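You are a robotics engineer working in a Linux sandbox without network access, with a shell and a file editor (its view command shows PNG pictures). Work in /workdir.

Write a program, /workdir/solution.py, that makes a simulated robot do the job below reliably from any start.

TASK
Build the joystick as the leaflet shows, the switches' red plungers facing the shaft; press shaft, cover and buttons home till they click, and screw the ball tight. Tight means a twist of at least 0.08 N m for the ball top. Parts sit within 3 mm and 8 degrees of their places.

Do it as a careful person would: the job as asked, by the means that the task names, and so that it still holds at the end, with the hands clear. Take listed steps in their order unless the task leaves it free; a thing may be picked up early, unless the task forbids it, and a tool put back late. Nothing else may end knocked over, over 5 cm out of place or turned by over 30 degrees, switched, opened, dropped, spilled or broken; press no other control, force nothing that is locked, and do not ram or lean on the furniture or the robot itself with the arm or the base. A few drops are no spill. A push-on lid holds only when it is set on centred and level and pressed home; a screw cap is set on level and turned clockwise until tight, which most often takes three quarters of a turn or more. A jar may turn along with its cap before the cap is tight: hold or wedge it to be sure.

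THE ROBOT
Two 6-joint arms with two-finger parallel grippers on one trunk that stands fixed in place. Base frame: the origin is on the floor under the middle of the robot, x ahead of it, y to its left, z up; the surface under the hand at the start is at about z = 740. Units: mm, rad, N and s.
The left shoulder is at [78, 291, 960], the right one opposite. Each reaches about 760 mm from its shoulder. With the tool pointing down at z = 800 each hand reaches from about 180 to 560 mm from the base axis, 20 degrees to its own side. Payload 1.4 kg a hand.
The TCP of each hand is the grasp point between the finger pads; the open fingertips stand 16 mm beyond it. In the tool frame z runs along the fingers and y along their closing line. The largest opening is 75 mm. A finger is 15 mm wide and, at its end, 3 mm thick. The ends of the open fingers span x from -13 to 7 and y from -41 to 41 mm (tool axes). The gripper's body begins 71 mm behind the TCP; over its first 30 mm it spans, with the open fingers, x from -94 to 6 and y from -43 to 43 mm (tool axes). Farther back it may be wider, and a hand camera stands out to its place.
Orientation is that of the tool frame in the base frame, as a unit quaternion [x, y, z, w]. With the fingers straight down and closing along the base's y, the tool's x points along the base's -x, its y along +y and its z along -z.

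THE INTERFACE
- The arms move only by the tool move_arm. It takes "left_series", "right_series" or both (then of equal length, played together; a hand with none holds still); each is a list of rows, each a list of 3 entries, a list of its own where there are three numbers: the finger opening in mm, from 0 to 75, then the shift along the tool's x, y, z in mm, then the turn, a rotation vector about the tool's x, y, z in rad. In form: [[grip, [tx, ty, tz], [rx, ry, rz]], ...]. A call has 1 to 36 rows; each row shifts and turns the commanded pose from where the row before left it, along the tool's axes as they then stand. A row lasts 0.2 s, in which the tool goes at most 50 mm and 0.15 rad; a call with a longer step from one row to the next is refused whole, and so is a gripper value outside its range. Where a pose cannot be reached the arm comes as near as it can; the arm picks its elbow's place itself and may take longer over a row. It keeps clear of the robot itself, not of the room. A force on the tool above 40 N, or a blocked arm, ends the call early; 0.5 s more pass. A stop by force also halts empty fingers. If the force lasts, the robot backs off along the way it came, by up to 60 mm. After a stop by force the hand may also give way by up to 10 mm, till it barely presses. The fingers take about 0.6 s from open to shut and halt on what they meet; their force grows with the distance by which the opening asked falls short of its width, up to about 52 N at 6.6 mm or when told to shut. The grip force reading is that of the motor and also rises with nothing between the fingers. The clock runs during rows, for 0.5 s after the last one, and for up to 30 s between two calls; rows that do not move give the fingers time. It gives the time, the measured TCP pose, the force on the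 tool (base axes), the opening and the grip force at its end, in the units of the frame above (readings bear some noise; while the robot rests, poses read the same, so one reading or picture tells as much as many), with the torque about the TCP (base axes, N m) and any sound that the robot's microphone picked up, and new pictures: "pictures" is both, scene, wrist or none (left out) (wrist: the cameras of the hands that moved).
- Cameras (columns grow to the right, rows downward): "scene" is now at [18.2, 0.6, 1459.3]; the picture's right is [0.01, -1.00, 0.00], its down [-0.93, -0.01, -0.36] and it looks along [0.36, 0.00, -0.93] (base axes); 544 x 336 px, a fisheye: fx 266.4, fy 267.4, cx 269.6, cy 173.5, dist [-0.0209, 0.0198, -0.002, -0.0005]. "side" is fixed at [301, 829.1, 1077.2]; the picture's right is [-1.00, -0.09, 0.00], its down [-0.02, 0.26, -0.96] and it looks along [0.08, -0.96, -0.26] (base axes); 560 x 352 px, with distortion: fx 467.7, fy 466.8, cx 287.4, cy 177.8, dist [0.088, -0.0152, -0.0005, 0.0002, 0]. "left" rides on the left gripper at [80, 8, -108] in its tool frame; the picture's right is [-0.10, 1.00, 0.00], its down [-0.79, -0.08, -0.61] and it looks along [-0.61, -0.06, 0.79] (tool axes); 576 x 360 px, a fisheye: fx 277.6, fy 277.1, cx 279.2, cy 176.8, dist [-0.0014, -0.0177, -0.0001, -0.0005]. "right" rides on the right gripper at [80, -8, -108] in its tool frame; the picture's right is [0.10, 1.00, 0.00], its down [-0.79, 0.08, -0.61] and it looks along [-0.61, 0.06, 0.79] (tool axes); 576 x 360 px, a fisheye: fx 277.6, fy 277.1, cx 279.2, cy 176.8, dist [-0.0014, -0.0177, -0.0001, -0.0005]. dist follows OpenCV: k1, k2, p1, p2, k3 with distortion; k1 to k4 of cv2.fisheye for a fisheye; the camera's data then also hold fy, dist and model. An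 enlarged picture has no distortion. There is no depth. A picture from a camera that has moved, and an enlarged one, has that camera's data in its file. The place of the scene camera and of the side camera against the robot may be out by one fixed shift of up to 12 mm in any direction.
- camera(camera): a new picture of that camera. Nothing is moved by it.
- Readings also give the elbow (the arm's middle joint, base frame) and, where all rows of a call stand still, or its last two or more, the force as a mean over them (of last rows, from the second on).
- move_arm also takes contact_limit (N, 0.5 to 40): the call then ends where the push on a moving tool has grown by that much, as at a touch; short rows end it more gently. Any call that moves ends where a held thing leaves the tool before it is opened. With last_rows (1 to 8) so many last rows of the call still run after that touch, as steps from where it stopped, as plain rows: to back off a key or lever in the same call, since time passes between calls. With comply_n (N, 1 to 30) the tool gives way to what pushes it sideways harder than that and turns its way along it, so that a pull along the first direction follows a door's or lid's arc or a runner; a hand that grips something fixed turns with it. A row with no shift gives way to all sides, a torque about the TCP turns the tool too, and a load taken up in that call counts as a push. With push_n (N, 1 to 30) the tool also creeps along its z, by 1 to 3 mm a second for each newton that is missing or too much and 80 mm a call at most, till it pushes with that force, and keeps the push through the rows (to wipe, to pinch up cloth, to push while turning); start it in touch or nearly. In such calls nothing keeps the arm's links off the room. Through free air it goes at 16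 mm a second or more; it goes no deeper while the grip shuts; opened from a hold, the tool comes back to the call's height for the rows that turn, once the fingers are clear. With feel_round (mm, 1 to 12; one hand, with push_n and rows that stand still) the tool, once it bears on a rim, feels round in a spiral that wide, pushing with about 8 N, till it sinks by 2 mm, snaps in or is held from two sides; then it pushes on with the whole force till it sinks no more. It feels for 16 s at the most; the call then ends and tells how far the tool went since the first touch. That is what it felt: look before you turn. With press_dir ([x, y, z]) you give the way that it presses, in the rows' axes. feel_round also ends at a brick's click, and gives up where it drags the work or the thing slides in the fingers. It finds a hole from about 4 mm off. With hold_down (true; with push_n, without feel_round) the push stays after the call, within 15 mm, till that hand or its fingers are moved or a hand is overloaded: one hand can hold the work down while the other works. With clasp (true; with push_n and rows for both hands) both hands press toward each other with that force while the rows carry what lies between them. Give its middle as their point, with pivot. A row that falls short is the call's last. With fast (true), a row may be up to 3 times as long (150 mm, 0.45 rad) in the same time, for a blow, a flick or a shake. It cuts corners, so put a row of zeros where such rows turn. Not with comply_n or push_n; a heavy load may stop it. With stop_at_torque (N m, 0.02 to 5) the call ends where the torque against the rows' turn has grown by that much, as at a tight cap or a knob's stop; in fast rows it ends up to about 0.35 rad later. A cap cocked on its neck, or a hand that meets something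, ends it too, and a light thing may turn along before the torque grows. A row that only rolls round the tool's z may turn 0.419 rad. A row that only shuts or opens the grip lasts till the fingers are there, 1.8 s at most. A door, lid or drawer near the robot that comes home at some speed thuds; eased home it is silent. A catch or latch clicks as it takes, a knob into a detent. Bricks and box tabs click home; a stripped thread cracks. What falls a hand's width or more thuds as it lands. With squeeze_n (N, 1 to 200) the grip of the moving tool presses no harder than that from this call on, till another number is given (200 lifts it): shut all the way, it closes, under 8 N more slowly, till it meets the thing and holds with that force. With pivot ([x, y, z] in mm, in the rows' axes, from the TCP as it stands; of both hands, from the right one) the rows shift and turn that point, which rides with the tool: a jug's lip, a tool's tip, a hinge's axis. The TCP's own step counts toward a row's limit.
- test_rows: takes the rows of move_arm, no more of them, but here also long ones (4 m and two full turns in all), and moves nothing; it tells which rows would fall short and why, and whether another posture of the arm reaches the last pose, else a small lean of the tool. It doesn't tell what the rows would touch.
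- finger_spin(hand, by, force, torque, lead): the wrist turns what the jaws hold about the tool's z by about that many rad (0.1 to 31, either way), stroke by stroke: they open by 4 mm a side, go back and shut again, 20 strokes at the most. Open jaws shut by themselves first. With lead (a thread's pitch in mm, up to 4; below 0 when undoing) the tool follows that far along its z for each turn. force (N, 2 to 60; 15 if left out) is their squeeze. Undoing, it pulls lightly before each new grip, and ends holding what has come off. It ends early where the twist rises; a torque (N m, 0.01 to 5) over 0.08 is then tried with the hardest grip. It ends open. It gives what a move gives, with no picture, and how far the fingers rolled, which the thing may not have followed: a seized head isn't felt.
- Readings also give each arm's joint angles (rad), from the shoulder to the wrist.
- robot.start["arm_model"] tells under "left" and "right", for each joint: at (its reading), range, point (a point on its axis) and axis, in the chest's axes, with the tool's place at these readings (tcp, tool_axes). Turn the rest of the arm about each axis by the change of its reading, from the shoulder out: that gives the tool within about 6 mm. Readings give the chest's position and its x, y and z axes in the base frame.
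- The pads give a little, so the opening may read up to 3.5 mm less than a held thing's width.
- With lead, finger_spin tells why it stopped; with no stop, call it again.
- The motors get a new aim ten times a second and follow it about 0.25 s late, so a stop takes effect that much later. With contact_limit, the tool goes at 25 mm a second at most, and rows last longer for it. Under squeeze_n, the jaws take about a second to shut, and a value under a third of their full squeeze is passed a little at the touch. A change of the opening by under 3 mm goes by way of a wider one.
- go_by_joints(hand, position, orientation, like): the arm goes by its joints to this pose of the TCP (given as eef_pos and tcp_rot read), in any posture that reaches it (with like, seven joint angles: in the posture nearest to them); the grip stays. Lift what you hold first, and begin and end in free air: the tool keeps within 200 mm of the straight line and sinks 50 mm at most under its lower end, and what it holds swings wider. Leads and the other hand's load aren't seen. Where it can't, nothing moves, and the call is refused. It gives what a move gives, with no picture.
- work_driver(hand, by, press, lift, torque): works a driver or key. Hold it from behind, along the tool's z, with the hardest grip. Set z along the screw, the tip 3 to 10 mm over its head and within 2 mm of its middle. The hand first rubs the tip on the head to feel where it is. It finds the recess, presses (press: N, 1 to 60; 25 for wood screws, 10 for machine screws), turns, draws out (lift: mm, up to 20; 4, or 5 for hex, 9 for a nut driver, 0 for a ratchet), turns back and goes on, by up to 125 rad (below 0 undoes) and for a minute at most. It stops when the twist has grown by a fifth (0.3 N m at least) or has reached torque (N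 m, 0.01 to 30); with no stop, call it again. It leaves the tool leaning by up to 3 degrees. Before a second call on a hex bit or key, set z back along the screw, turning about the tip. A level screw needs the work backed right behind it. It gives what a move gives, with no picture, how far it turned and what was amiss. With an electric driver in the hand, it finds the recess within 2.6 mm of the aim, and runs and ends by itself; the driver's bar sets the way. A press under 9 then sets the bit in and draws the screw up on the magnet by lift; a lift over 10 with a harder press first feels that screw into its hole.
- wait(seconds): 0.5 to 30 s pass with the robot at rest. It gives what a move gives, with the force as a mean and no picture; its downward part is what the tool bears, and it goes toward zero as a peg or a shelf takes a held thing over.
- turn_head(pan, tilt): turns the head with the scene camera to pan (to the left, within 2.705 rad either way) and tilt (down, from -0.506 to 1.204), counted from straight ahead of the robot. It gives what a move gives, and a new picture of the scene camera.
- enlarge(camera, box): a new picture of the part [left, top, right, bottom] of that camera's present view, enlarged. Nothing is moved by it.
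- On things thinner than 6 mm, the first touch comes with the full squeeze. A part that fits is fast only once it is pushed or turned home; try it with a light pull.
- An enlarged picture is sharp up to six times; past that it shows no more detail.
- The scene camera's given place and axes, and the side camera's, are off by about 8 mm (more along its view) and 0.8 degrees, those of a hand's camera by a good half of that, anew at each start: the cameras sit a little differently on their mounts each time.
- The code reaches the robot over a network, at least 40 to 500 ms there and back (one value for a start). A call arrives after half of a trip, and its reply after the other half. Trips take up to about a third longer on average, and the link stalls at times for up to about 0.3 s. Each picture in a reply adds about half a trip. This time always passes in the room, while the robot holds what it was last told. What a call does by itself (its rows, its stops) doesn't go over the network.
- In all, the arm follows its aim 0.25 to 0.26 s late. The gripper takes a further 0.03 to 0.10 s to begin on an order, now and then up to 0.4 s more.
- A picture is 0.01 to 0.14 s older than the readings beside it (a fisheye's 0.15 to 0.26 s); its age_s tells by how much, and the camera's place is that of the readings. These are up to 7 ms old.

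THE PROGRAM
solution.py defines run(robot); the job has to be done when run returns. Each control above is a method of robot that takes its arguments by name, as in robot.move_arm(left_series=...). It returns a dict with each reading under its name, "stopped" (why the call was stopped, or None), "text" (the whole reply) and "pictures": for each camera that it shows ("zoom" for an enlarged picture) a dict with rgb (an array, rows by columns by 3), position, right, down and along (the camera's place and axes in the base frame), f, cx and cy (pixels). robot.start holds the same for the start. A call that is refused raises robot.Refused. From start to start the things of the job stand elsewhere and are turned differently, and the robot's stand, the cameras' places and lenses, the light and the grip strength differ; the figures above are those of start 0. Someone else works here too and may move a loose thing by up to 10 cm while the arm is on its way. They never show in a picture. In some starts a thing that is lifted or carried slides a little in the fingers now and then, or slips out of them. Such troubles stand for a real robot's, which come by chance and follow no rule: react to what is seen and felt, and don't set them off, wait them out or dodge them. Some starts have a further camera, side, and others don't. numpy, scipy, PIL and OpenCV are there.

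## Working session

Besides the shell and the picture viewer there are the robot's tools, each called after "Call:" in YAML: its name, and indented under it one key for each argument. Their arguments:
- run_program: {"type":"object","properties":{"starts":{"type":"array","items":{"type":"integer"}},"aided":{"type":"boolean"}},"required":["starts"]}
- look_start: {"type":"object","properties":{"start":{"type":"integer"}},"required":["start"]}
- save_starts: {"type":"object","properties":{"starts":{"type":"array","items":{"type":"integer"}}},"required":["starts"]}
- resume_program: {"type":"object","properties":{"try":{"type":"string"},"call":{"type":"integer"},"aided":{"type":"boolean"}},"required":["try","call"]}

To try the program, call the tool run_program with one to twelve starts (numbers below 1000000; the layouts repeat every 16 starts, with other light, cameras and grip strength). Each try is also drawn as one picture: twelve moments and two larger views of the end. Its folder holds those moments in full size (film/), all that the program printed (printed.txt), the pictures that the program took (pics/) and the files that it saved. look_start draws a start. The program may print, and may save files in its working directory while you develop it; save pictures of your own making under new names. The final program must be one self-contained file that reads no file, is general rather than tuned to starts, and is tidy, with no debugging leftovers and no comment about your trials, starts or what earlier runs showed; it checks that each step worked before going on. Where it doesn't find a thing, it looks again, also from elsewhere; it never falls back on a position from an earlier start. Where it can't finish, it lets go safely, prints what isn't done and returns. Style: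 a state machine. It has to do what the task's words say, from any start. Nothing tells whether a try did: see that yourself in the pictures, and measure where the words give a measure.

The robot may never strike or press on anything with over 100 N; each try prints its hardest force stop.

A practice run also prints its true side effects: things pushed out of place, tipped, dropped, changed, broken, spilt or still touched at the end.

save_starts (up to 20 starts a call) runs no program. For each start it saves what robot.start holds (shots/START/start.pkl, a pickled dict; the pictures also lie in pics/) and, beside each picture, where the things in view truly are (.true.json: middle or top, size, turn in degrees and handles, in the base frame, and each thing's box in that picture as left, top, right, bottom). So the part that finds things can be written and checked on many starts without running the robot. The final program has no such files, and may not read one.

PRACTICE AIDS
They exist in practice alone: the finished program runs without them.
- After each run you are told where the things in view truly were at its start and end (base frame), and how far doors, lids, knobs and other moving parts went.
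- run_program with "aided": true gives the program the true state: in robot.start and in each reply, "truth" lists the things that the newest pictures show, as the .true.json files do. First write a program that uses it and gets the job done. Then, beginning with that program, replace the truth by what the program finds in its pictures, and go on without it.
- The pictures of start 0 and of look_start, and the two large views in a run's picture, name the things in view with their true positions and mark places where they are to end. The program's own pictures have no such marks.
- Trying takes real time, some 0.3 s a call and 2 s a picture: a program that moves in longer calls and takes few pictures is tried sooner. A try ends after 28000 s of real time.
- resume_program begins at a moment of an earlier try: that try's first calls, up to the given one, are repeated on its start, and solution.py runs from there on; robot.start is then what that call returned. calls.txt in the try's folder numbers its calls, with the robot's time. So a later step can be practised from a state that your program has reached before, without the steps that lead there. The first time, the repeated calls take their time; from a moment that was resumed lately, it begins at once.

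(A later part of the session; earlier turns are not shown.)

```bash
cd /workdir; cat src/f_plan.py src/g_arm.py
```

```text
# ----------------------------------------------------------------------------
# Planning: which hand holds a part how, and the way there
# ----------------------------------------------------------------------------

# Leans of the hand toward where its camera looks, and what each costs.
TILTS = {0.0: 0.0, 0.2: 0.5, -0.2: 0.8, 0.38: 1.2, -0.37: 1.6, 0.55: 2.0, 0.7: 2.8, 0.82: 3.5,
         1.05: 4.5}
LIFT = 30.0
STROKE_GAP = 48.0
OWN_FRONT = 150.0  # the robot's own mounting plate ends here; it would also block the camera
OWN_PLATE = np.mgrid[OWN_FRONT:OWN_FRONT + 1, -390:391:15, 830:921:15].reshape(3, -1).T


@dataclass
class Plan:
    part: Thing
    hand: str
    hold: Hold
    grasp: np.ndarray  # the tool in the part's frame
    skew: float  # by how much the jaws turn the part as they shut
    target: np.ndarray  # where the part is to go
    cost: float
    relay: bool = False  # the target is a spot on the bench


@dataclass
class Stroke:
    hand: str
    first: np.ndarray  # the tool's pose at its start, from the ball's centre
    angle: float
    cost: float


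class Clutter:
    """All that a hand has to keep clear of."""

    def __init__(self, world, skip=None):
        points, margins = [OWN_PLATE], [np.zeros(len(OWN_PLATE))]
        for thing in world.things:
            carrier = thing.host or thing
            if carrier.pose is not None and skip not in (thing, carrier):
                points.append(apply(thing.place, thing.kind.shape.skin))
                margins.append(np.full(len(points[-1]), carrier.kind.margin))
        self.points, self.margins = np.concatenate(points), np.concatenate(margins)

    def room(self, tool, gap, load=()):
        """The least distance from the gripper and from the solids it carries."""
        local = apply(inverse(tool), self.points)
        near = (np.abs(local - [0, 0, -80]) < [150, 130, 210]).all(1)
        solids = [*HAND_SOLIDS, *finger_solids(round(gap)), *load]
        return (outside(local[near], solids) - self.margins[near]).min(initial=50)

    def opening(self, tool, width):
        """The finger gap that is best for coming down round a part, and the room it leaves."""
        choices = [(width + 2 * play, min(self.room(shifted(tool, UP * up), width + 2 * play)
                                          for up in (0, 15, 35)), play) for play in (8, 5, 3)]
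        return max(choices, key=lambda choice: min(choice[1] + 1, choice[2]))[:2]


def strain(world, hand, tools):
    """The cost of tool poses: high near the joints' limits, endless beyond them."""
    q = joints_for(SIDES[hand], tools)
    q = q - world.joint_errors(hand, q)
    slack = np.minimum(q - JOINT_LOW, JOINT_HIGH - q)
    cost = 3 * np.clip(0.3 - slack, 0, None).sum(-1) + 0.1 * abs(q[..., 5]) + 0.5 * abs(q[..., 1])
    ahead = (tools @ [-WRIST_TO_TCP[0], 0, -110, 1])[..., 0] - OWN_FRONT
    cost += 0.03 * np.clip(115 - ahead, 0, None)
    return np.where((slack.min(-1) > 0.07) & (ahead > 75), cost, np.inf)


def near_body(tool):
    return tool[2, 3] < 930 and apply(tool, gripper_corners(40))[:, 0].min() < OWN_FRONT + 110


@lru_cache
def grasps_of(kind):
    """Every grasp that leaves the hand clear of the part itself and of the table."""
    found = []
    for hold in kind.holds:
        solids = HAND_SOLIDS + finger_solids(round(hold.width + 6))
        for yaw, (tilt, cost) in product(hold.yaws, TILTS.items()):
            grasp = hold.grasp(yaw, tilt)
            lift = max(0, 1.5 - apply(grasp, gripper_corners(hold.width))[:, 2].min())
            grasp = shifted(grasp, UP * lift)
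            if lift < 2.5 and outside(apply(inverse(grasp), kind.shape.skin), solids).min() > 0:
                found.append((hold, grasp, cost + hold.cost))
    holds, grasps, costs = zip(*found)
    return holds, np.array(grasps), np.array(costs)


def turned(kind, at):
    """All the poses in which a part looks as it does in this one."""
    period = kind.period or math.pi / 12
    return [at @ pose(yaw=k * period) for k in range(round(2 * math.pi / period))]


def strains(world, tools, rise):
    """For each hand, the cost of tool poses from which it must be able to rise so far."""
    return np.array([np.maximum(strain(world, hand, tools),
                                strain(world, hand, shifted(tools, UP * rise)) / 2)
                     for hand in SIDES])


class Grips:
    """The ways to take hold of a thing, with their costs for each hand."""

    def __init__(self, world, thing):
        self.world, self.thing, self.clutter = world, thing, Clutter(world, thing)
        self.holds, self.grasps, self.costs = grasps_of(thing.kind)
        self.skew, self.tools, self.confinements = 0.0, None, {}

    def at(self, place, rise=LIFT, skew=0.0):
        """Skewed jaws meet the thing at an angle, and square it up as they shut."""
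        self.skew, self.tools = skew, place @ pose(yaw=skew) @ self.grasps
        self.costs = self.costs + strains(self.world, self.tools, rise) + 4 * abs(skew)
        for k in np.flatnonzero(np.isfinite(self.costs).any(0)):
            self.costs[:, k] += self.crowding(self.tools[k], self.holds[k].spread(skew))
        return self

    def only(self, hand, hold, grasp):
        self.holds, self.grasps = [hold], grasp[None]
        self.costs = np.array([[0 if side == hand else np.inf] for side in SIDES])
        return self

    def crowding(self, tool, width):
        room = self.clutter.opening(tool, width)[1]
        return np.inf if room < 0 else 0.15 * max(0, 9 - room)

    def confinement(self, arm, k):
        if self.tools is not None and (arm, k) not in self.confinements:
            self.confinements[arm, k] = arm.confinement(self.tools[k])
        return self.confinements.get((arm, k), 0.0)

    def table(self, targets, rise=LIFT, twist=0.0):
        """The cost, by hand, target and grasp, of bringing the thing to the targets."""
        able = np.isfinite(self.costs).any(0)
        table = np.full((len(SIDES), len(targets), len(able)), np.inf)
        ends = [strains(self.world, (targets @ pose(yaw=-turn))[:, None] @ self.grasps[able], rise)
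                for turn in {0.0, twist / 2, twist}]
        table[..., able] = self.costs[:, None, able] + np.max(ends, 0)
        return table

    def plan(self, targets, rise=LIFT, twist=0.0, extras=0.0):
        """The cheapest plan, or None; extras are further costs of the targets."""
        table = self.table(np.array(targets), rise, twist) + np.reshape(extras, (-1, 1))
        best, found = None, 0
        for _ in range(600):
            side, target, k = np.unravel_index(table.argmin(), table.shape)
            cost, table[side, target, k] = table[side, target, k], np.inf
            if cost == np.inf or best and (cost > best.cost - 0.2 or found > 25):
                break
            arm, tool = self.world.arms[list(SIDES)[side]], targets[target] @ self.grasps[k]
            if self.confinement(arm, k) == np.inf:
                table[side, :, k] = np.inf
                continue
            bar = best.cost if best else np.inf
            cost += self.confinement(arm, k) + self.crowding(tool, self.holds[k].width)
            found += cost < np.inf
            if cost < bar and (cost := cost + arm.confinement(tool)) < bar:
                best = Plan(self.thing, arm.hand, self.holds[k], self.grasps[k], self.skew,
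                            targets[target], cost)
        return best


def cheapest(plans):
    return min(filter(None, plans), key=lambda plan: plan.cost, default=None)


def depth_in(outline, points):
    """How far the points lie inside the convex hull of an outline; below zero outside it."""
    return -outside(points, [hull(outline[:, :2])])


def free_spots(world, thing, near, avoid=()):
    """Poses on the bench where a thing can be set down, and what each costs."""
    grid = np.mgrid[280:521:24, -300:301:24].reshape(2, -1).T.astype(float)
    radius = thing.kind.radius
    room = cKDTree(Clutter(world, thing).points[:, :2]).query(grid)[0] - radius
    for outline in avoid:
        room = np.minimum(room, -depth_in(outline, grid) - radius)
    good = (room > 8) & (depth_in(world.bench, grid) > 0.8 * radius + 15)
    cost = 0.04 * np.clip(40 - room, 0, None) + np.linalg.norm(grid - near[:2], axis=1) / 400
    yaws = np.arange(12) * math.pi / 6
    spots = [pose([*spot, TABLE], yaw=yaw) for spot in grid[good] for yaw in yaws]
    return np.reshape(spots, (-1, 4, 4)), np.repeat(cost[good], len(yaws))


class Planner:
    """Plans the next move of a part toward the seat of a step."""

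    def __init__(self, world, step):
        self.world, self.step = world, step
        self.seat = world.the(BASE).pose @ shifted(step.seat, UP * step.drop)

    def to_seat(self, grips):
        kind = self.step.kind
        return grips.plan(turned(kind, self.seat), self.step.clear - self.step.drop, kind.twist)

    def to_bench(self, choices, near, avoid=()):
        """Sets the part down where it can be taken up again for its seat."""
        thing = choices[0].thing
        spots, costs = free_spots(self.world, thing, near, avoid)
        onward = Grips(self.world, thing).at(self.seat, self.step.clear - self.step.drop)
        costs = costs + onward.table(spots).min((0, 2))
        plan = cheapest(grips.plan(spots, extras=costs) for grips in choices)
        return plan and replace(plan, relay=True)

    def direct(self, part):
        return self.to_seat(Grips(self.world, part).at(part.place))

    def relay(self, part, avoid=()):
        if part.kind is SHAFT:
            return None
        skews = (0, 0.3, -0.3, 0.6, -0.6) if part.kind is SWITCH else (0,)
        choices = [Grips(self.world, part).at(part.place, skew=skew) for skew in skews]
        return self.to_bench(choices, part.place[:3, 3], avoid)

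    def clearing(self, part, steps):
        """Moves another part out of the way of the hand."""
        for other in self.world.standing():
            near = min(norm((other.pose - at)[:2, 3]) for at in (part.place, self.seat))
            if other is part or not other.kind.holds or near > 150 + other.kind.radius:
                continue
            stood, other.pose = other.pose, None
            plan = self.direct(part) or self.relay(part)
            other.pose = stood
            if plan:
                avoid = [apply(at @ plan.grasp, gripper_corners(60))
                         for at in (part.place @ pose(yaw=plan.skew), plan.target)]
                step = next(step for step in steps if step.kind is other.kind and not step.done)
                if plan := Planner(self.world, step).relay(other, avoid):
                    return plan
        return None


def swung(tool, centre, angle):
    """The pose turned clockwise about the upright line through a point."""
    return pose(centre, yaw=-angle) @ pose(-centre) @ tool


def turning_room(world, hand, tool, centre, angles):
    """For each angle, whether the open hand can be swung so far round the ball."""
    tools = np.array([swung(tool, centre, angle) for angle in angles])
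    clutter = Clutter(world, world.the(BALL))
    costs = np.max([strain(world, hand, shifted(tools, UP * up)) for up in (-7, 10)], 0)
    return [cost < np.inf and clutter.room(shifted(at, UP * -7), STROKE_GAP) > 4
            for cost, at in zip(costs, tools)]


def best_stroke(world, centre):
    """The longest easy stroke round the ball, or None."""
    angles, strokes = np.arange(140) * math.pi / 35, []
    for hand, (tilt, cost) in product(SIDES, TILTS.items()):
        grasp, run = shifted(BALL.holds[0].grasp(0, tilt), -np.array(BALL_CENTRE)), 0
        room = turning_room(world, hand, shifted(grasp, centre), centre, angles[:70])
        for angle, free in zip(angles, room + room):
            run = run + 1 if free else 0
            span = (run - 1) * angles[1]
            used = min(0.88 * span, 2.7)
            if used > 0.25:
                first = swung(grasp, np.zeros(3), angle - (span + used) / 2)
                strokes.append(Stroke(hand, first, used, 0.25 * cost - used - 0.05 * span))
    return cheapest(strokes)


def raised(side, q, height):
    """The arm's posture with the TCP straight above, as near as the joints allow."""
    tool = forward(side, q)
    tool[2, 3] = max(tool[2, 3], height)
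    inward = (swivel_point(side) - tool[:3, 3]) * [0.01, 0.01, 0]
    while np.isnan(q := joints_for(side, tool)).any():
        tool = shifted(tool, inward)
    return within_limits(q, 0.03)


def route(world, hand, start, goal, gap, load, floor):
    """Joint angles that lead straight up, across above everything, and straight down."""
    side, clutter = SIDES[hand], Clutter(world)
    ends = [forward(side, q)[2, 3] for q in (start, goal)]

    def room(level):
        a, b = raised(side, start, level), raised(side, goal, level)
        step = jacobian(side, (a + b) / 2) @ (b - a)
        path = np.linspace(a, b, 2 + int(norm(step[:3]) / 15 + norm(step[3:]) / 0.15))
        return min(clutter.room(forward(side, q + world.joint_errors(hand, q)), gap, load)
                   for q in path)

    levels = np.arange(max(floor, min(ends)), max(*ends, 960) + 1, 20)
    level = next((z for z in levels if room(z) > 16), None) or max(levels, key=room)
    up, down = ([raised(side, q, z) for z in np.arange(level, end, -25)]
                for q, end in zip((start, goal), ends))
    return up[::-1] + down + [goal]
# ----------------------------------------------------------------------------
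# An arm with its gripper and camera
# ----------------------------------------------------------------------------

# Ways to shake the joints loose; the later ones serve where the robot's body is in the way.
DITHERS = [FRICTION * signs * size for size in (1, 0.6, 0.3, 0)
           for signs in ([1, 1, -1, -1, -1, 1], [-1, 1, -1, -1, 1, -1])]


class Trouble(Exception):
    """A step did not go as planned."""


class Arm:
    def __init__(self, robot, world, hand):
        self.robot, self.world, self.hand, self.side = robot, world, hand, SIDES[hand]
        world.arms[hand], self.sounds = self, ""
        self.take(robot.start)
        self.aim, self.grip, self.droop = self.q, 75.0, np.zeros(6)
        self.whole = robot.start["pictures"][hand]
        self.mount = inverse(forward(self.side, self.q)) @ camera_pose(self.whole)
        self.load = self.held = None
        self.parked = self.tied = False

    def take(self, reply):
        self.reply = reply
        self.q = read_joints(self.hand, reply)
        self.gap = reply[self.hand + "_finger_gap"]
        self.force = np.array(reply[self.hand + "_wrist_force"])
        self.torque = np.array(reply[self.hand + "_torque"])
        self.listen(reply)

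    def listen(self, reply):
        self.sounds += " ".join(line for line in reply["text"].splitlines() if "heard" in line)

    @property
    def tool(self):
        return forward(self.side, self.q + self.world.joint_errors(self.hand, self.q))

    def joints(self, tool):
        """What the joints will read when the tool truly has this pose."""
        q = joints_for(self.side, tool)
        if np.isnan(q).any():
            raise Trouble("a pose is out of reach")
        return q - self.world.joint_errors(self.hand, q)

    def leg(self, start, end, stride, count=1):
        """The fewest rows that lead from one set of joint angles to another."""
        tools = [forward(self.side, q) for q in np.linspace(start, end, count + 1)]
        steps = [inverse(a) @ b for a, b in zip(tools, tools[1:])]
        rows = [[self.grip, step[:3, 3].tolist(), rotvec(step[:3, :3]).tolist()] for step in steps]
        excess = max(max(norm(shift) / 45, norm(turn) / 0.14) for _, shift, turn in rows) / stride
        return rows if excess <= 1 else self.leg(start, end, stride, math.ceil(count * excess))

    def rows(self, aims, stride=1):
        aims = [self.aim, *within_limits(aims)]
        return [row for a, b in zip(aims, aims[1:]) for row in self.leg(a, b, stride)]

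    def allows(self, aims):
        """Whether the robot will follow these joint angles without meeting its own body."""
        if not any(near_body(forward(self.side, q)) for q in aims):
            return True
        series = {self.hand + "_series": self.rows(aims, 3)[:36]}
        return "fall short" not in self.robot.test_rows(**series)["text"]

    def confinement(self, tool):
        """The cost of how close the robot's body is to the way down to a pose."""
        if not near_body(tool):
            return 0.0
        for margin, cost in ((14, 0.0), (8, 0.8), (3, 2.0)):
            q = joints_for(self.side, shifted(tool, [-margin, 0, -3]))
            if np.isfinite(q).all():
                q = q - self.world.joint_errors(self.hand, q)
                down = [raised(self.side, q, tool[2, 3] + up) for up in (200, 70, 50, 30, 15, -3)]
                if self.allows([raised(self.side, self.aim, 950), *down]):
                    return cost
        return np.inf

    def play_first(self, choices):
        """Play the first of these ways that the robot allows."""
        for aims in choices:
            if self.allows(aims):
                return self.play(aims)
        raise Trouble("the robot's body is in the way")

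    def play(self, aims):
        """Command these joint angles one after the other."""
        rows, self.aim = self.rows(aims), within_limits(aims[-1])
        for first in range(0, len(rows), 36):
            self.take(self.robot.move_arm(**{self.hand + "_series": rows[first:first + 36]}))
            if self.reply["stopped"] or "out of reach" in self.reply["text"]:
                self.aim, self.droop = self.q, np.zeros(6)
                raise Trouble(self.reply["stopped"] or "the arm fell short")

    def resync(self, tool):
        """Go to a pose in free air such that the commanded pose is known again."""
        self.aim = self.joints(tool)
        read = forward(self.side, self.aim)
        self.take(self.robot.go_by_joints(
            hand=self.hand, position=read[:3, 3].tolist(),
            orientation=Rotation.from_matrix(read[:3, :3]).as_quat().tolist()))

    def line(self, tool, count):
        """Joint angles in so many steps along the straight line to a pose."""
        start = self.tool
        step = difference(tool, start)
        return np.array([self.joints(nudged(start, step * (k + 1) / count)) for k in range(count)])

    def travel(self, tool, grip=None):
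        """Go to a pose over all that is in the way, and stay till the arm has come to rest."""
        self.parked = False
        load = placed([self.load.shape.envelope], self.held) if self.load else ()
        self.grip = self.grip if grip is None else grip
        goal, gap = self.joints(tool), max(self.gap, self.grip)
        paths = (route(self.world, self.hand, self.q, goal, gap, load, floor) for floor in (0, 900))
        self.play_first([q + self.droop for q in path + [goal] * 5] for path in paths)

    def ease(self, tool, speed=2.5, learn=True):
        """Go straight to a pose; a dying dither keeps friction from holding the joints back."""
        step = difference(tool, self.tool)
        path = self.line(tool, max(5, math.ceil(norm(step[:3]) / speed + norm(step[3:]) / 0.05)))
        sizes = [2.0] * (len(path) - 2) + [1.8, 1.6, 1.4, 1.2, 1.0, 0.7, 0, 0]
        aims = path[np.minimum(range(len(sizes)), len(path) - 1)] + self.droop
        sizes = sizes * (-1.0) ** np.arange(len(sizes), 0, -1)
        self.play_first(aims + np.outer(sizes, dither) for dither in DITHERS)
        if learn:
            self.droop = np.clip(self.droop + 0.4 * (path[-1] - self.q), -FRICTION / 2, FRICTION / 2)
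        return difference(self.tool, tool)

    def push(self, tool, force):
        """Push straight down with a force, the tool being at about this pose."""
        q = self.joints(tool)
        aim = q + self.droop - force * jacobian(self.side, q)[2] / STIFFNESS
        self.play_first([*np.linspace(self.aim, aim, 4)[1:],
                         *(aim + np.outer([1.6, -1.6, 1.4, -1.2, 0.8, 0], dither))]
                        for dither in DITHERS)

    def set_grip(self, grip):
        self.grip = float(np.clip(grip, 0, 75))
        self.play([self.aim] * 3)

    def swing(self, tool, centre, start, end, force):
        """Turn a pose about the upright through a point, leading each joint by its friction."""
        angles = np.linspace(start, end, math.ceil(abs(end - start) / 0.125) + 1)
        path = np.array([self.joints(swung(tool, centre, angle)) for angle in angles])
        lead = 0.7 * FRICTION * np.clip(np.gradient(path, abs(angles[1] - start), axis=0) / 0.03, -1, 1)
        self.play([q + self.droop + ahead - force * jacobian(self.side, q)[2] / STIFFNESS
                   for q, ahead in zip(path[1:], lead[1:])])

    def has(self, hold):
        """Whether the fingers' gap is that of this hold."""
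        return -4.5 < self.gap - hold.width < 2.5

    def take_hold(self, part, place, hold):
        self.set_grip(0)
        log("grip", None, [], self.gap, hold.width)  #D
        part.lose()
        if not self.has(hold):
            raise Trouble(f"the fingers did not get the {part.kind.name}")
        held = inverse(self.tool) @ place
        self.load, self.held = part, shifted(held, [0, -apply(held, hold.point)[1], 0])
        part.held = True

    def tug(self):
        """Whether the held part is fast: the hand does not follow a light pull."""
        low = self.tool
        self.ease(shifted(low, UP * 8), learn=False)
        log("pull", None, [], difference(self.tool, low)[:3], self.force)  #D
        return self.tool[2, 3] < low[2, 3] + 4

    def let_go(self, grip):
        """Stop pushing, then open."""
        self.play([self.q + self.droop])
        if self.load:
            self.load.held, self.load = False, None
        self.set_grip(grip)

    def withdraw(self):
        """Rise straight out of the work, as far as the arm can."""
        tool = self.tool
        top = max(0, TABLE + 135 + (self.load.kind.height if self.load else 0) - tool[2, 3])
        for rise, ahead in product(np.linspace(top, 0, 8)[:-1], (0, 20, 50)):
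            above = shifted(tool, [ahead, 0, rise])
            q = joints_for(self.side, above)
            if rise > 5 and (q == within_limits(q)).all() and self.allows(self.line(above, 6)):
                return self.ease(above, 6, learn=False)

    def park(self):
        home = hand_down([230, 430 * self.side, 950])
        if not self.parked:
            if self.world.standing():
                self.travel(home)
            self.resync(home)
            self.parked = True

    def calibrate(self):
        """Learn how the camera sits from where it sees the fingers."""
        for grip, radius in ((75, 62), (36, 42)):
            self.set_grip(grip)
            view = self.view(apply(self.tool, [0, 0, 8]), radius)
            view.picture.blockers = []
            shape = finger_outline(self.gap)
            expected, _, spread = self.world.expect(view, None)
            fit = view.picture.search(shape, expected, spread, expected[:3, 2], tries=8)
            log("calibrate", view, [(shape, fit)], self.hand, fit.score)  #D
            if fit.score > GOOD_FIT:
                self.world.learn(view, None, shape, fit)

    def enlarge(self, point, radius):
        trim = self.world.trims[self.hand][:6]
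        direction = apply(inverse(self.tool @ nudged(self.mount, trim)), point)
        box = zoom_box(self.whole, direction, radius / norm(direction))
        reply = self.robot.enlarge(camera=self.hand, box=box)
        self.listen(reply)
        return reply["pictures"]["zoom"]

    def view(self, point, radius):
        """An enlarged picture round a point."""
        return self.as_view(Picture(self.enlarge(point, radius)))

    def as_view(self, picture):
        """A picture just taken, with the fingers marked as hiding things."""
        trim = self.world.trims[self.hand][:6]
        turn = forward(self.side, self.q)[:3, :3].T @ picture.read[:3, :3]
        mount = pose(self.mount[:3, 3], turn)
        picture.blockers = placed(finger_solids(round(self.gap)), inverse(nudged(mount, trim)))
        return View(self.hand, picture, mount, self.q)
```

```bash
cd /workdir; cat src/h_eyes.py; sed -n 1,250p src/i_job.py
```

```text
# ----------------------------------------------------------------------------
# Looking
# ----------------------------------------------------------------------------


class Eyes:
    def __init__(self, robot, world):
        self.robot, self.world = robot, world

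    def scan_from_head(self):
        scene = self.robot.turn_head(pan=0.0, tilt=1.05)["pictures"]["scene"]
        back = inverse(camera_pose(scene))
        boxes = [zoom_box(scene, apply(back, [x, y, TABLE]), 0.22)
                 for x, y in product((290, 570), (-270, 10, 290))]
        picture = top_view([self.robot.enlarge(camera="scene", box=box)["pictures"]["zoom"]
                            for box in boxes])
        view = View("scene", picture, picture.read)
        Survey(self.world, view).whole()
        log("survey", view, [(t.shape, Fit(self.world.expect(view, t)[0])) for t in self.world.standing()], [t.kind.name for t in self.world.missing()])  #D

    def scan_from_hand(self, arm):
        ahead = (arm.tool @ [-30, 0, 240, 1])[0]
        tiles = [arm.enlarge([ahead, arm.tool[1, 3] + aside, TABLE], 150) for aside in (-230, 0, 230)]
        view = arm.as_view(top_view(tiles))
        Survey(self.world, view).partial()
        log("survey", view, [(t.shape, Fit(self.world.expect(view, t)[0])) for t in self.world.standing()], [t.kind.name for t in self.world.missing()])  #D

    def see(self, view, thing, least=GOOD_FIT):
        """Where a standing thing is according to this view."""
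        world, picture = self.world, view.picture
        own = picture.blockers
        picture.blockers = own + placed(world.solids_near(thing), inverse(world.camera(view)))
        fit = world.find(view, thing)
        if fit.score < least + 0.15:
            moved = world.find(view, thing, 5, 0.1 if thing.kind.period else 0)
            if moved.score > max(fit.score + 0.12, GOOD_FIT + 0.1):
                world.doubt(thing, 5, 0.1)
                fit = moved
        log("see", view, [(thing.shape, fit)], thing.kind.name, round(fit.score, 2), fit.count, difference(world.camera(view) @ fit.pose, thing.pose) * DEG)  #D
        if fit.score < least:
            raise Trouble(f"the {thing.kind.name} is not where it was")
        seen = world.learn(view, thing, thing.shape, fit)
        picture.blockers = own
        return seen

    def see_load(self, arm, view):
        """Measure how the held part sits in the fingers, and let it hide what is behind it."""
        kind, picture = arm.load.kind, view.picture
        tool = self.world.expect(view, None)[0]
        expected = tool @ arm.held
        fit, slid = (picture.search(kind.shape, expected, spread_of(tool, shift, turn),
                                    expected[:3, 2], kind.period, 4)
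                     for shift, turn in (([1.2, 0.5, 0.25], [0.01, 0.02, 0.015]),
                                         ([3, 0.5, 5], [0.01, 0.1, 0.05])))
        step = difference(inverse(tool) @ slid.pose, arm.held)
        scores = fit.score, slid.score  #D
        if slid.score > fit.score + 0.04 and (abs(step[2]) > 2.2 or norm(step[3:]) > 0.05):
            fit = slid
        if fit.score < 0.65 and kind.period:
            spread = spread_of(tool, [3, 1, 3], [0.01] * 3) + spread_of(expected, [0] * 3, [0, 0, 0.3])
            askew = picture.search(kind.shape, expected, spread, expected[:3, 2], kind.period, 8)
            fit = askew if askew.score > fit.score + 0.1 else fit
        log("load", view, [(kind.shape, fit)], kind.name, *scores, fit.score, fit.count, difference(inverse(tool) @ fit.pose, arm.held) * DEG, step * DEG)  #D
        if fit.score < 0.45:
            raise Trouble(f"the {kind.name} is not seen in the fingers")
        arm.held = inverse(tool) @ fit.pose
        picture.blockers = picture.blockers + placed(kind.shape.solids, fit.pose)

    def see_seated(self, view, kind, seat):
        """The pose, in the base's frame, of a part that should be on a seat; None if unseen."""
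        base, picture = self.world.the(BASE), view.picture
        own, back = picture.blockers, inverse(self.world.camera(view))
        picture.blockers = own + placed(kind.shape.solids, back @ base.pose @ seat)
        frame = self.see(view, base, 0.4)
        frame = inverse(self.world.camera(view)) @ frame
        picture.blockers = own + placed(base.kind.shape.solids, frame)
        for rider in base.riders:
            if rider.seat is not seat:
                picture.blockers += placed(rider.kind.shape.solids, frame @ rider.seat)
        spread = spread_of(frame, [0.6, 0.6, 4], [0.03, 0.03, 0.03])
        fit = picture.search(kind.shape, frame @ seat, spread, frame[:3, 2], kind.period)
        log("seated", view, [(kind.shape, fit)], kind.name, fit.score, fit.count, difference(inverse(frame) @ fit.pose, seat) * DEG)  #D
        return inverse(frame) @ fit.pose if fit.score > 0.45 else None
# ----------------------------------------------------------------------------
# The job: a state machine in which each state returns the next one
# ----------------------------------------------------------------------------

PATIENCE = 6  # troubles that one step may have
THREAD = 6.0  # the length of the ball's thread, at 1 mm a turn
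FORCES = (4, 8, 12, 17, 23)  # N, tried in turn on a part that has to click
TIGHT = 0.17  # N m beyond the running torque


@dataclass(eq=False)
class Step:
    name: str
    kind: Kind
    seat: np.ndarray  # in the base's frame
    catches: tuple  # heights above the seat at which the part can catch on something
    clear: float  # the height above the seat at which it is brought in
    drop: float = 0.0  # the height above the seat at which it is let go
    clicks: bool = False
    done: bool = False
    troubles: int = 0
    relays: int = 0


def leaflet_steps():
    return [*[Step(f"switch {k + 1}", SWITCH, seat, (9.5,), 26)
              for k, seat in enumerate(SWITCH_SEATS)],
            Step("shaft", SHAFT, pose([*AXIS, 13]), (11.5,), 36, clicks=True),
            Step("ring", RING, pose([*AXIS, SOCKET_TOP]), (78.5, 68.5), 94, drop=11),
            Step("cover", COVER, pose([0, 0, 12]), (58, 15), 104, clicks=True),
            *[Step(f"button {k + 1}", BUTTON, pose([*hole, 28]), (18,), 34, drop=5, clicks=True)
              for k, hole in enumerate(BUTTON_HOLES)],
            Step("sleeve", SLEEVE, pose([*AXIS, 61]), (42, 32), 58),
            Step("ball", BALL, pose([*AXIS, 95]), (8,), 24, drop=THREAD)]


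class Job:
    def __init__(self, robot):
        self.robot, self.world = robot, World()
        self.eyes = Eyes(robot, self.world)
        self.arms = {hand: Arm(robot, self.world, hand) for hand in SIDES}
        self.base, self.steps = self.world.the(BASE), leaflet_steps()
        self.world.the(SHAFT).sit(self.world.the(HOLDER), SHAFT_IN_HOLDER)
        self.arm = self.plan = self.stroke = None
        self.seat = self.goal = None  # the part's seat in the base's frame, and as last seen
        self.catches, self.attempts = [], 0
        self.turned, self.torques = 0.0, []

    @property
    def step(self):
        return next((step for step in self.steps if not step.done), None)

    def run(self, state):
        while state:
            checkpoint(self, state)  #D
            try:
                state = state()
            except (Trouble, self.robot.Refused, np.linalg.LinAlgError) as trouble:
                print(f"Trouble in {state.__name__}: {trouble}")
                state = self.after_trouble(state)
        undone = [step.name for step in self.steps if not step.done]
        print("Not done: " + ", ".join(undone) if undone else "The joystick is built.")

    def after_trouble(self, state):
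        if state == self.finish:
            return None
        if self.step is None or state == self.give_up:
            return self.finish
        self.step.troubles += 1
        return self.recover if self.step.troubles <= PATIENCE else self.give_up

    # -- helpers --

    def use(self, arm):
        for other in self.arms.values():
            if other is not arm:
                other.park()
        self.arm = arm
        return arm

    def loose_parts(self):
        return [part for part in self.world.all(self.step.kind)
                if part.host is not self.base and (part.host or part).pose is not None]

    def look_at_seat(self, radius=60):
        """Measure the held part and its seat in one picture."""
        arm, kind = self.arm, self.step.kind
        middle = apply(arm.tool @ arm.held, UP * kind.height / 3)
        view = arm.view(middle, max(radius, kind.radius + 15))
        self.eyes.see_load(arm, view)
        self.goal = self.eyes.see(view, self.base, 0.4 if kind is COVER else 0.5) @ self.seat

    def miss(self):
        return difference(self.arm.tool @ self.arm.held, self.goal)

    def above_seat(self, height, aside=(0, 0)):
        """The tool's pose that has the held part so high above its seat."""
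        return shifted(self.goal, [*aside, height]) @ inverse(self.arm.held)

    def clicked(self):
        return self.step.clicks and any(word in self.arm.sounds for word in ("snap", "click"))

    def let_go(self, rise):
        arm = self.arm
        arm.let_go(Clutter(self.world).opening(arm.tool, self.plan.hold.width)[0])
        arm.ease(shifted(arm.tool, UP * rise), 5, learn=False)

    # -- states: getting to know the bench --

    def prepare(self):
        for arm in self.arms.values():
            arm.park()
            arm.calibrate()
        return self.survey

    def survey(self):
        for arm in self.arms.values():
            arm.park()
        self.eyes.scan_from_head()
        return self.look_around

    def look_around(self):
        """Look with the hands' cameras for what the head did not find."""
        for (x, z, tilt), arm in product(((300, 1000, 0.0), (440, 960, 0.4)), self.arms.values()):
            if any(not thing.kind.rough for thing in self.world.missing()):
                self.use(arm).travel(hand_down([x, 190 * arm.side, z], 0, tilt),
                                     None if arm.load else 75)
                self.eyes.scan_from_hand(arm)
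        if self.base.pose is None:
            raise Trouble("the base is not found")
        return self.sight

    def sight(self):
        """Each arm looks at a thing from high above, which ties it to the head's view."""
        for arm in self.arms.values():
            if not arm.tied:
                root = swivel_point(arm.side)
                thing = min((thing for thing in self.world.standing() if not thing.kind.rough),
                            key=lambda thing: abs(norm(thing.pose[:2, 3] - root[:2]) - 380)
                            + {BASE: 0, COVER: 100}.get(thing.kind, 200))
                away = (thing.pose[:3, 3] - root) * [1, 1, 0]
                stand = root + away * min(1, 400 / norm(away)) + UP * -70
                tilt = np.clip((norm(away) - 450) / 400, 0, 0.5)
                self.use(arm).travel(hand_down(stand, math.atan2(away[1], away[0]), tilt), 75)
                self.eyes.see(arm.view(thing.pose[:3, 3], thing.kind.radius + 35), thing)
                arm.tied = True
        return self.choose

    # -- states: taking a part --

    def choose(self):
        step = self.step
        if step is None:
            return self.finish
        if any(arm.load for arm in self.arms.values()):
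            return self.choose_again
        if step.kind is BALL and self.world.the(BALL).host:
            return self.reach_ball
        planner, parts = Planner(self.world, step), self.loose_parts()
        if not parts:
            raise Trouble(f"no {step.kind.name} is found")
        plan = cheapest(map(planner.direct, parts))
        if plan is None or plan.cost > 4.5 and not step.relays:
            plan = (cheapest(map(planner.relay, parts)) or plan
                    or cheapest(planner.clearing(part, self.steps) for part in parts))
        if plan is None or plan.relay and step.relays > 4:
            raise Trouble(f"no hand can bring the {step.kind.name} to its place")
        self.plan = plan
        log("plan", None, [], step.name, plan.part.kind.name, plan.hand, plan.hold.point, round(math.asin(-plan.grasp[2, 0]), 2), round(plan.cost, 2), plan.part.place[:3, 3], plan.relay, plan.skew)  #D
        return self.fetch

    def choose_again(self):
        """With a part still in the hand: try its seat anew, or set it down for a fresh hold."""
        arm = self.use(self.arms[self.plan.hand])
        planner = Planner(self.world, self.step)
        grips = Grips(self.world, arm.load).only(arm.hand, self.plan.hold, inverse(arm.held))
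        onward = arm.load.kind is self.step.kind and planner.to_seat(grips)
        if not onward or self.step.troubles % 2 == 0 and arm.load.kind is not SHAFT:
            onward = planner.to_bench([grips], self.base.pose[:3, 3]) or onward
        if not onward:
            raise Trouble(f"there is no place for the {arm.load.kind.name}")
        self.plan = onward
        return self.set_down if onward.relay else self.carry

    def fetch(self):
        plan, part = self.plan, self.plan.part
        arm, carrier = self.use(self.arms[plan.hand]), part.host or part
        planned, grasp = part.place, pose(yaw=plan.skew) @ plan.grasp
        gap = Clutter(self.world, part).opening(planned @ grasp, plan.hold.spread(plan.skew))[0]
        above = part.kind.height - plan.hold.point[2] + 24
        arm.travel(shifted(planned @ grasp, UP * above), min(75, gap + 16))
        self.eyes.see(arm.view(part.place[:3, 3], carrier.kind.radius + 28), carrier)
        arm.grip = gap
        arm.ease(shifted(part.place @ grasp, UP * (above - 10)))
        self.eyes.see(arm.view(part.place[:3, 3], carrier.kind.radius + 12), carrier)
        if abs(wrap(heading(part.place) - heading(planned))) > 0.3:
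            return self.choose
        for _ in range(3):
            miss = arm.ease(part.place @ grasp)
            log("down", None, [], miss * DEG, arm.droop * 1e3)  #D
            if np.abs(miss[:3]).max() < 1.3:
                break
        arm.take_hold(part, part.place @ pose(yaw=plan.skew), plan.hold)
        arm.play(arm.line(shifted(arm.tool, UP * 20), 4) + arm.droop)
        return self.set_down if plan.relay else self.carry

    def set_down(self):
        arm, target = self.arm, self.plan.target
        part = arm.load
        arm.travel(shifted(target, UP * 20) @ inverse(arm.held))
        self.eyes.see_load(arm, arm.view((arm.tool @ arm.held)[:3, 3], part.kind.radius + 28))
        arm.ease(shifted(target, UP * -1) @ inverse(arm.held), learn=False)
        arm.push(target @ inverse(arm.held), 1.5)
        stands = arm.tool @ arm.held
        self.let_go(part.kind.height - self.plan.hold.point[2] + 22)
        self.world.put(part, pose([*stands[:2, 3], TABLE], yaw=heading(stands)), 3, 0.1)
        self.step.relays += 1
        self.eyes.see(arm.view(part.pose[:3, 3], part.kind.radius + 28), part)
        return self.choose

    # -- states: fitting a part --

    def carry(self):
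        arm, step = self.arm, self.step
        self.seat = min(turned(step.kind, step.seat), key=lambda seat: abs(wrap(
            heading(self.base.pose @ seat) - heading(self.plan.target))))
        self.goal = self.base.pose @ self.seat
        self.catches, self.attempts, arm.sounds = list(step.catches), 0, ""
        if step.kind is COVER:
            return self.peer
        arm.travel(self.above_seat(step.clear))
        self.look_at_seat()
        return self.align

    def peer(self):
        """The cover will hide the base, so look at that from a little to one side."""
        arm, over = self.arm, self.above_seat(self.step.clear)
        facing = heading(over @ pose(matrix=FLIP))
        asides = [shifted(over, rot(UP * (facing + turn)) @ [far, 0, 0])
                  for turn, far in ((0, 45), (0.8, 50), (-0.8, 50), (1.6, 55), (-1.6, 55))]
        arm.travel(next((at for at in asides if strain(self.world, arm.hand, at) < np.inf), over))
        view = arm.view(self.base.pose[:3, 3], 90)
        self.eyes.see_load(arm, view)
        self.goal = self.eyes.see(view, self.base) @ self.seat
        arm.ease(self.above_seat(self.step.clear), 8)
        return self.align

    def align(self):
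        for _ in range(3):
            self.arm.ease(self.above_seat(self.catches[0] + 5), 3.5)
```

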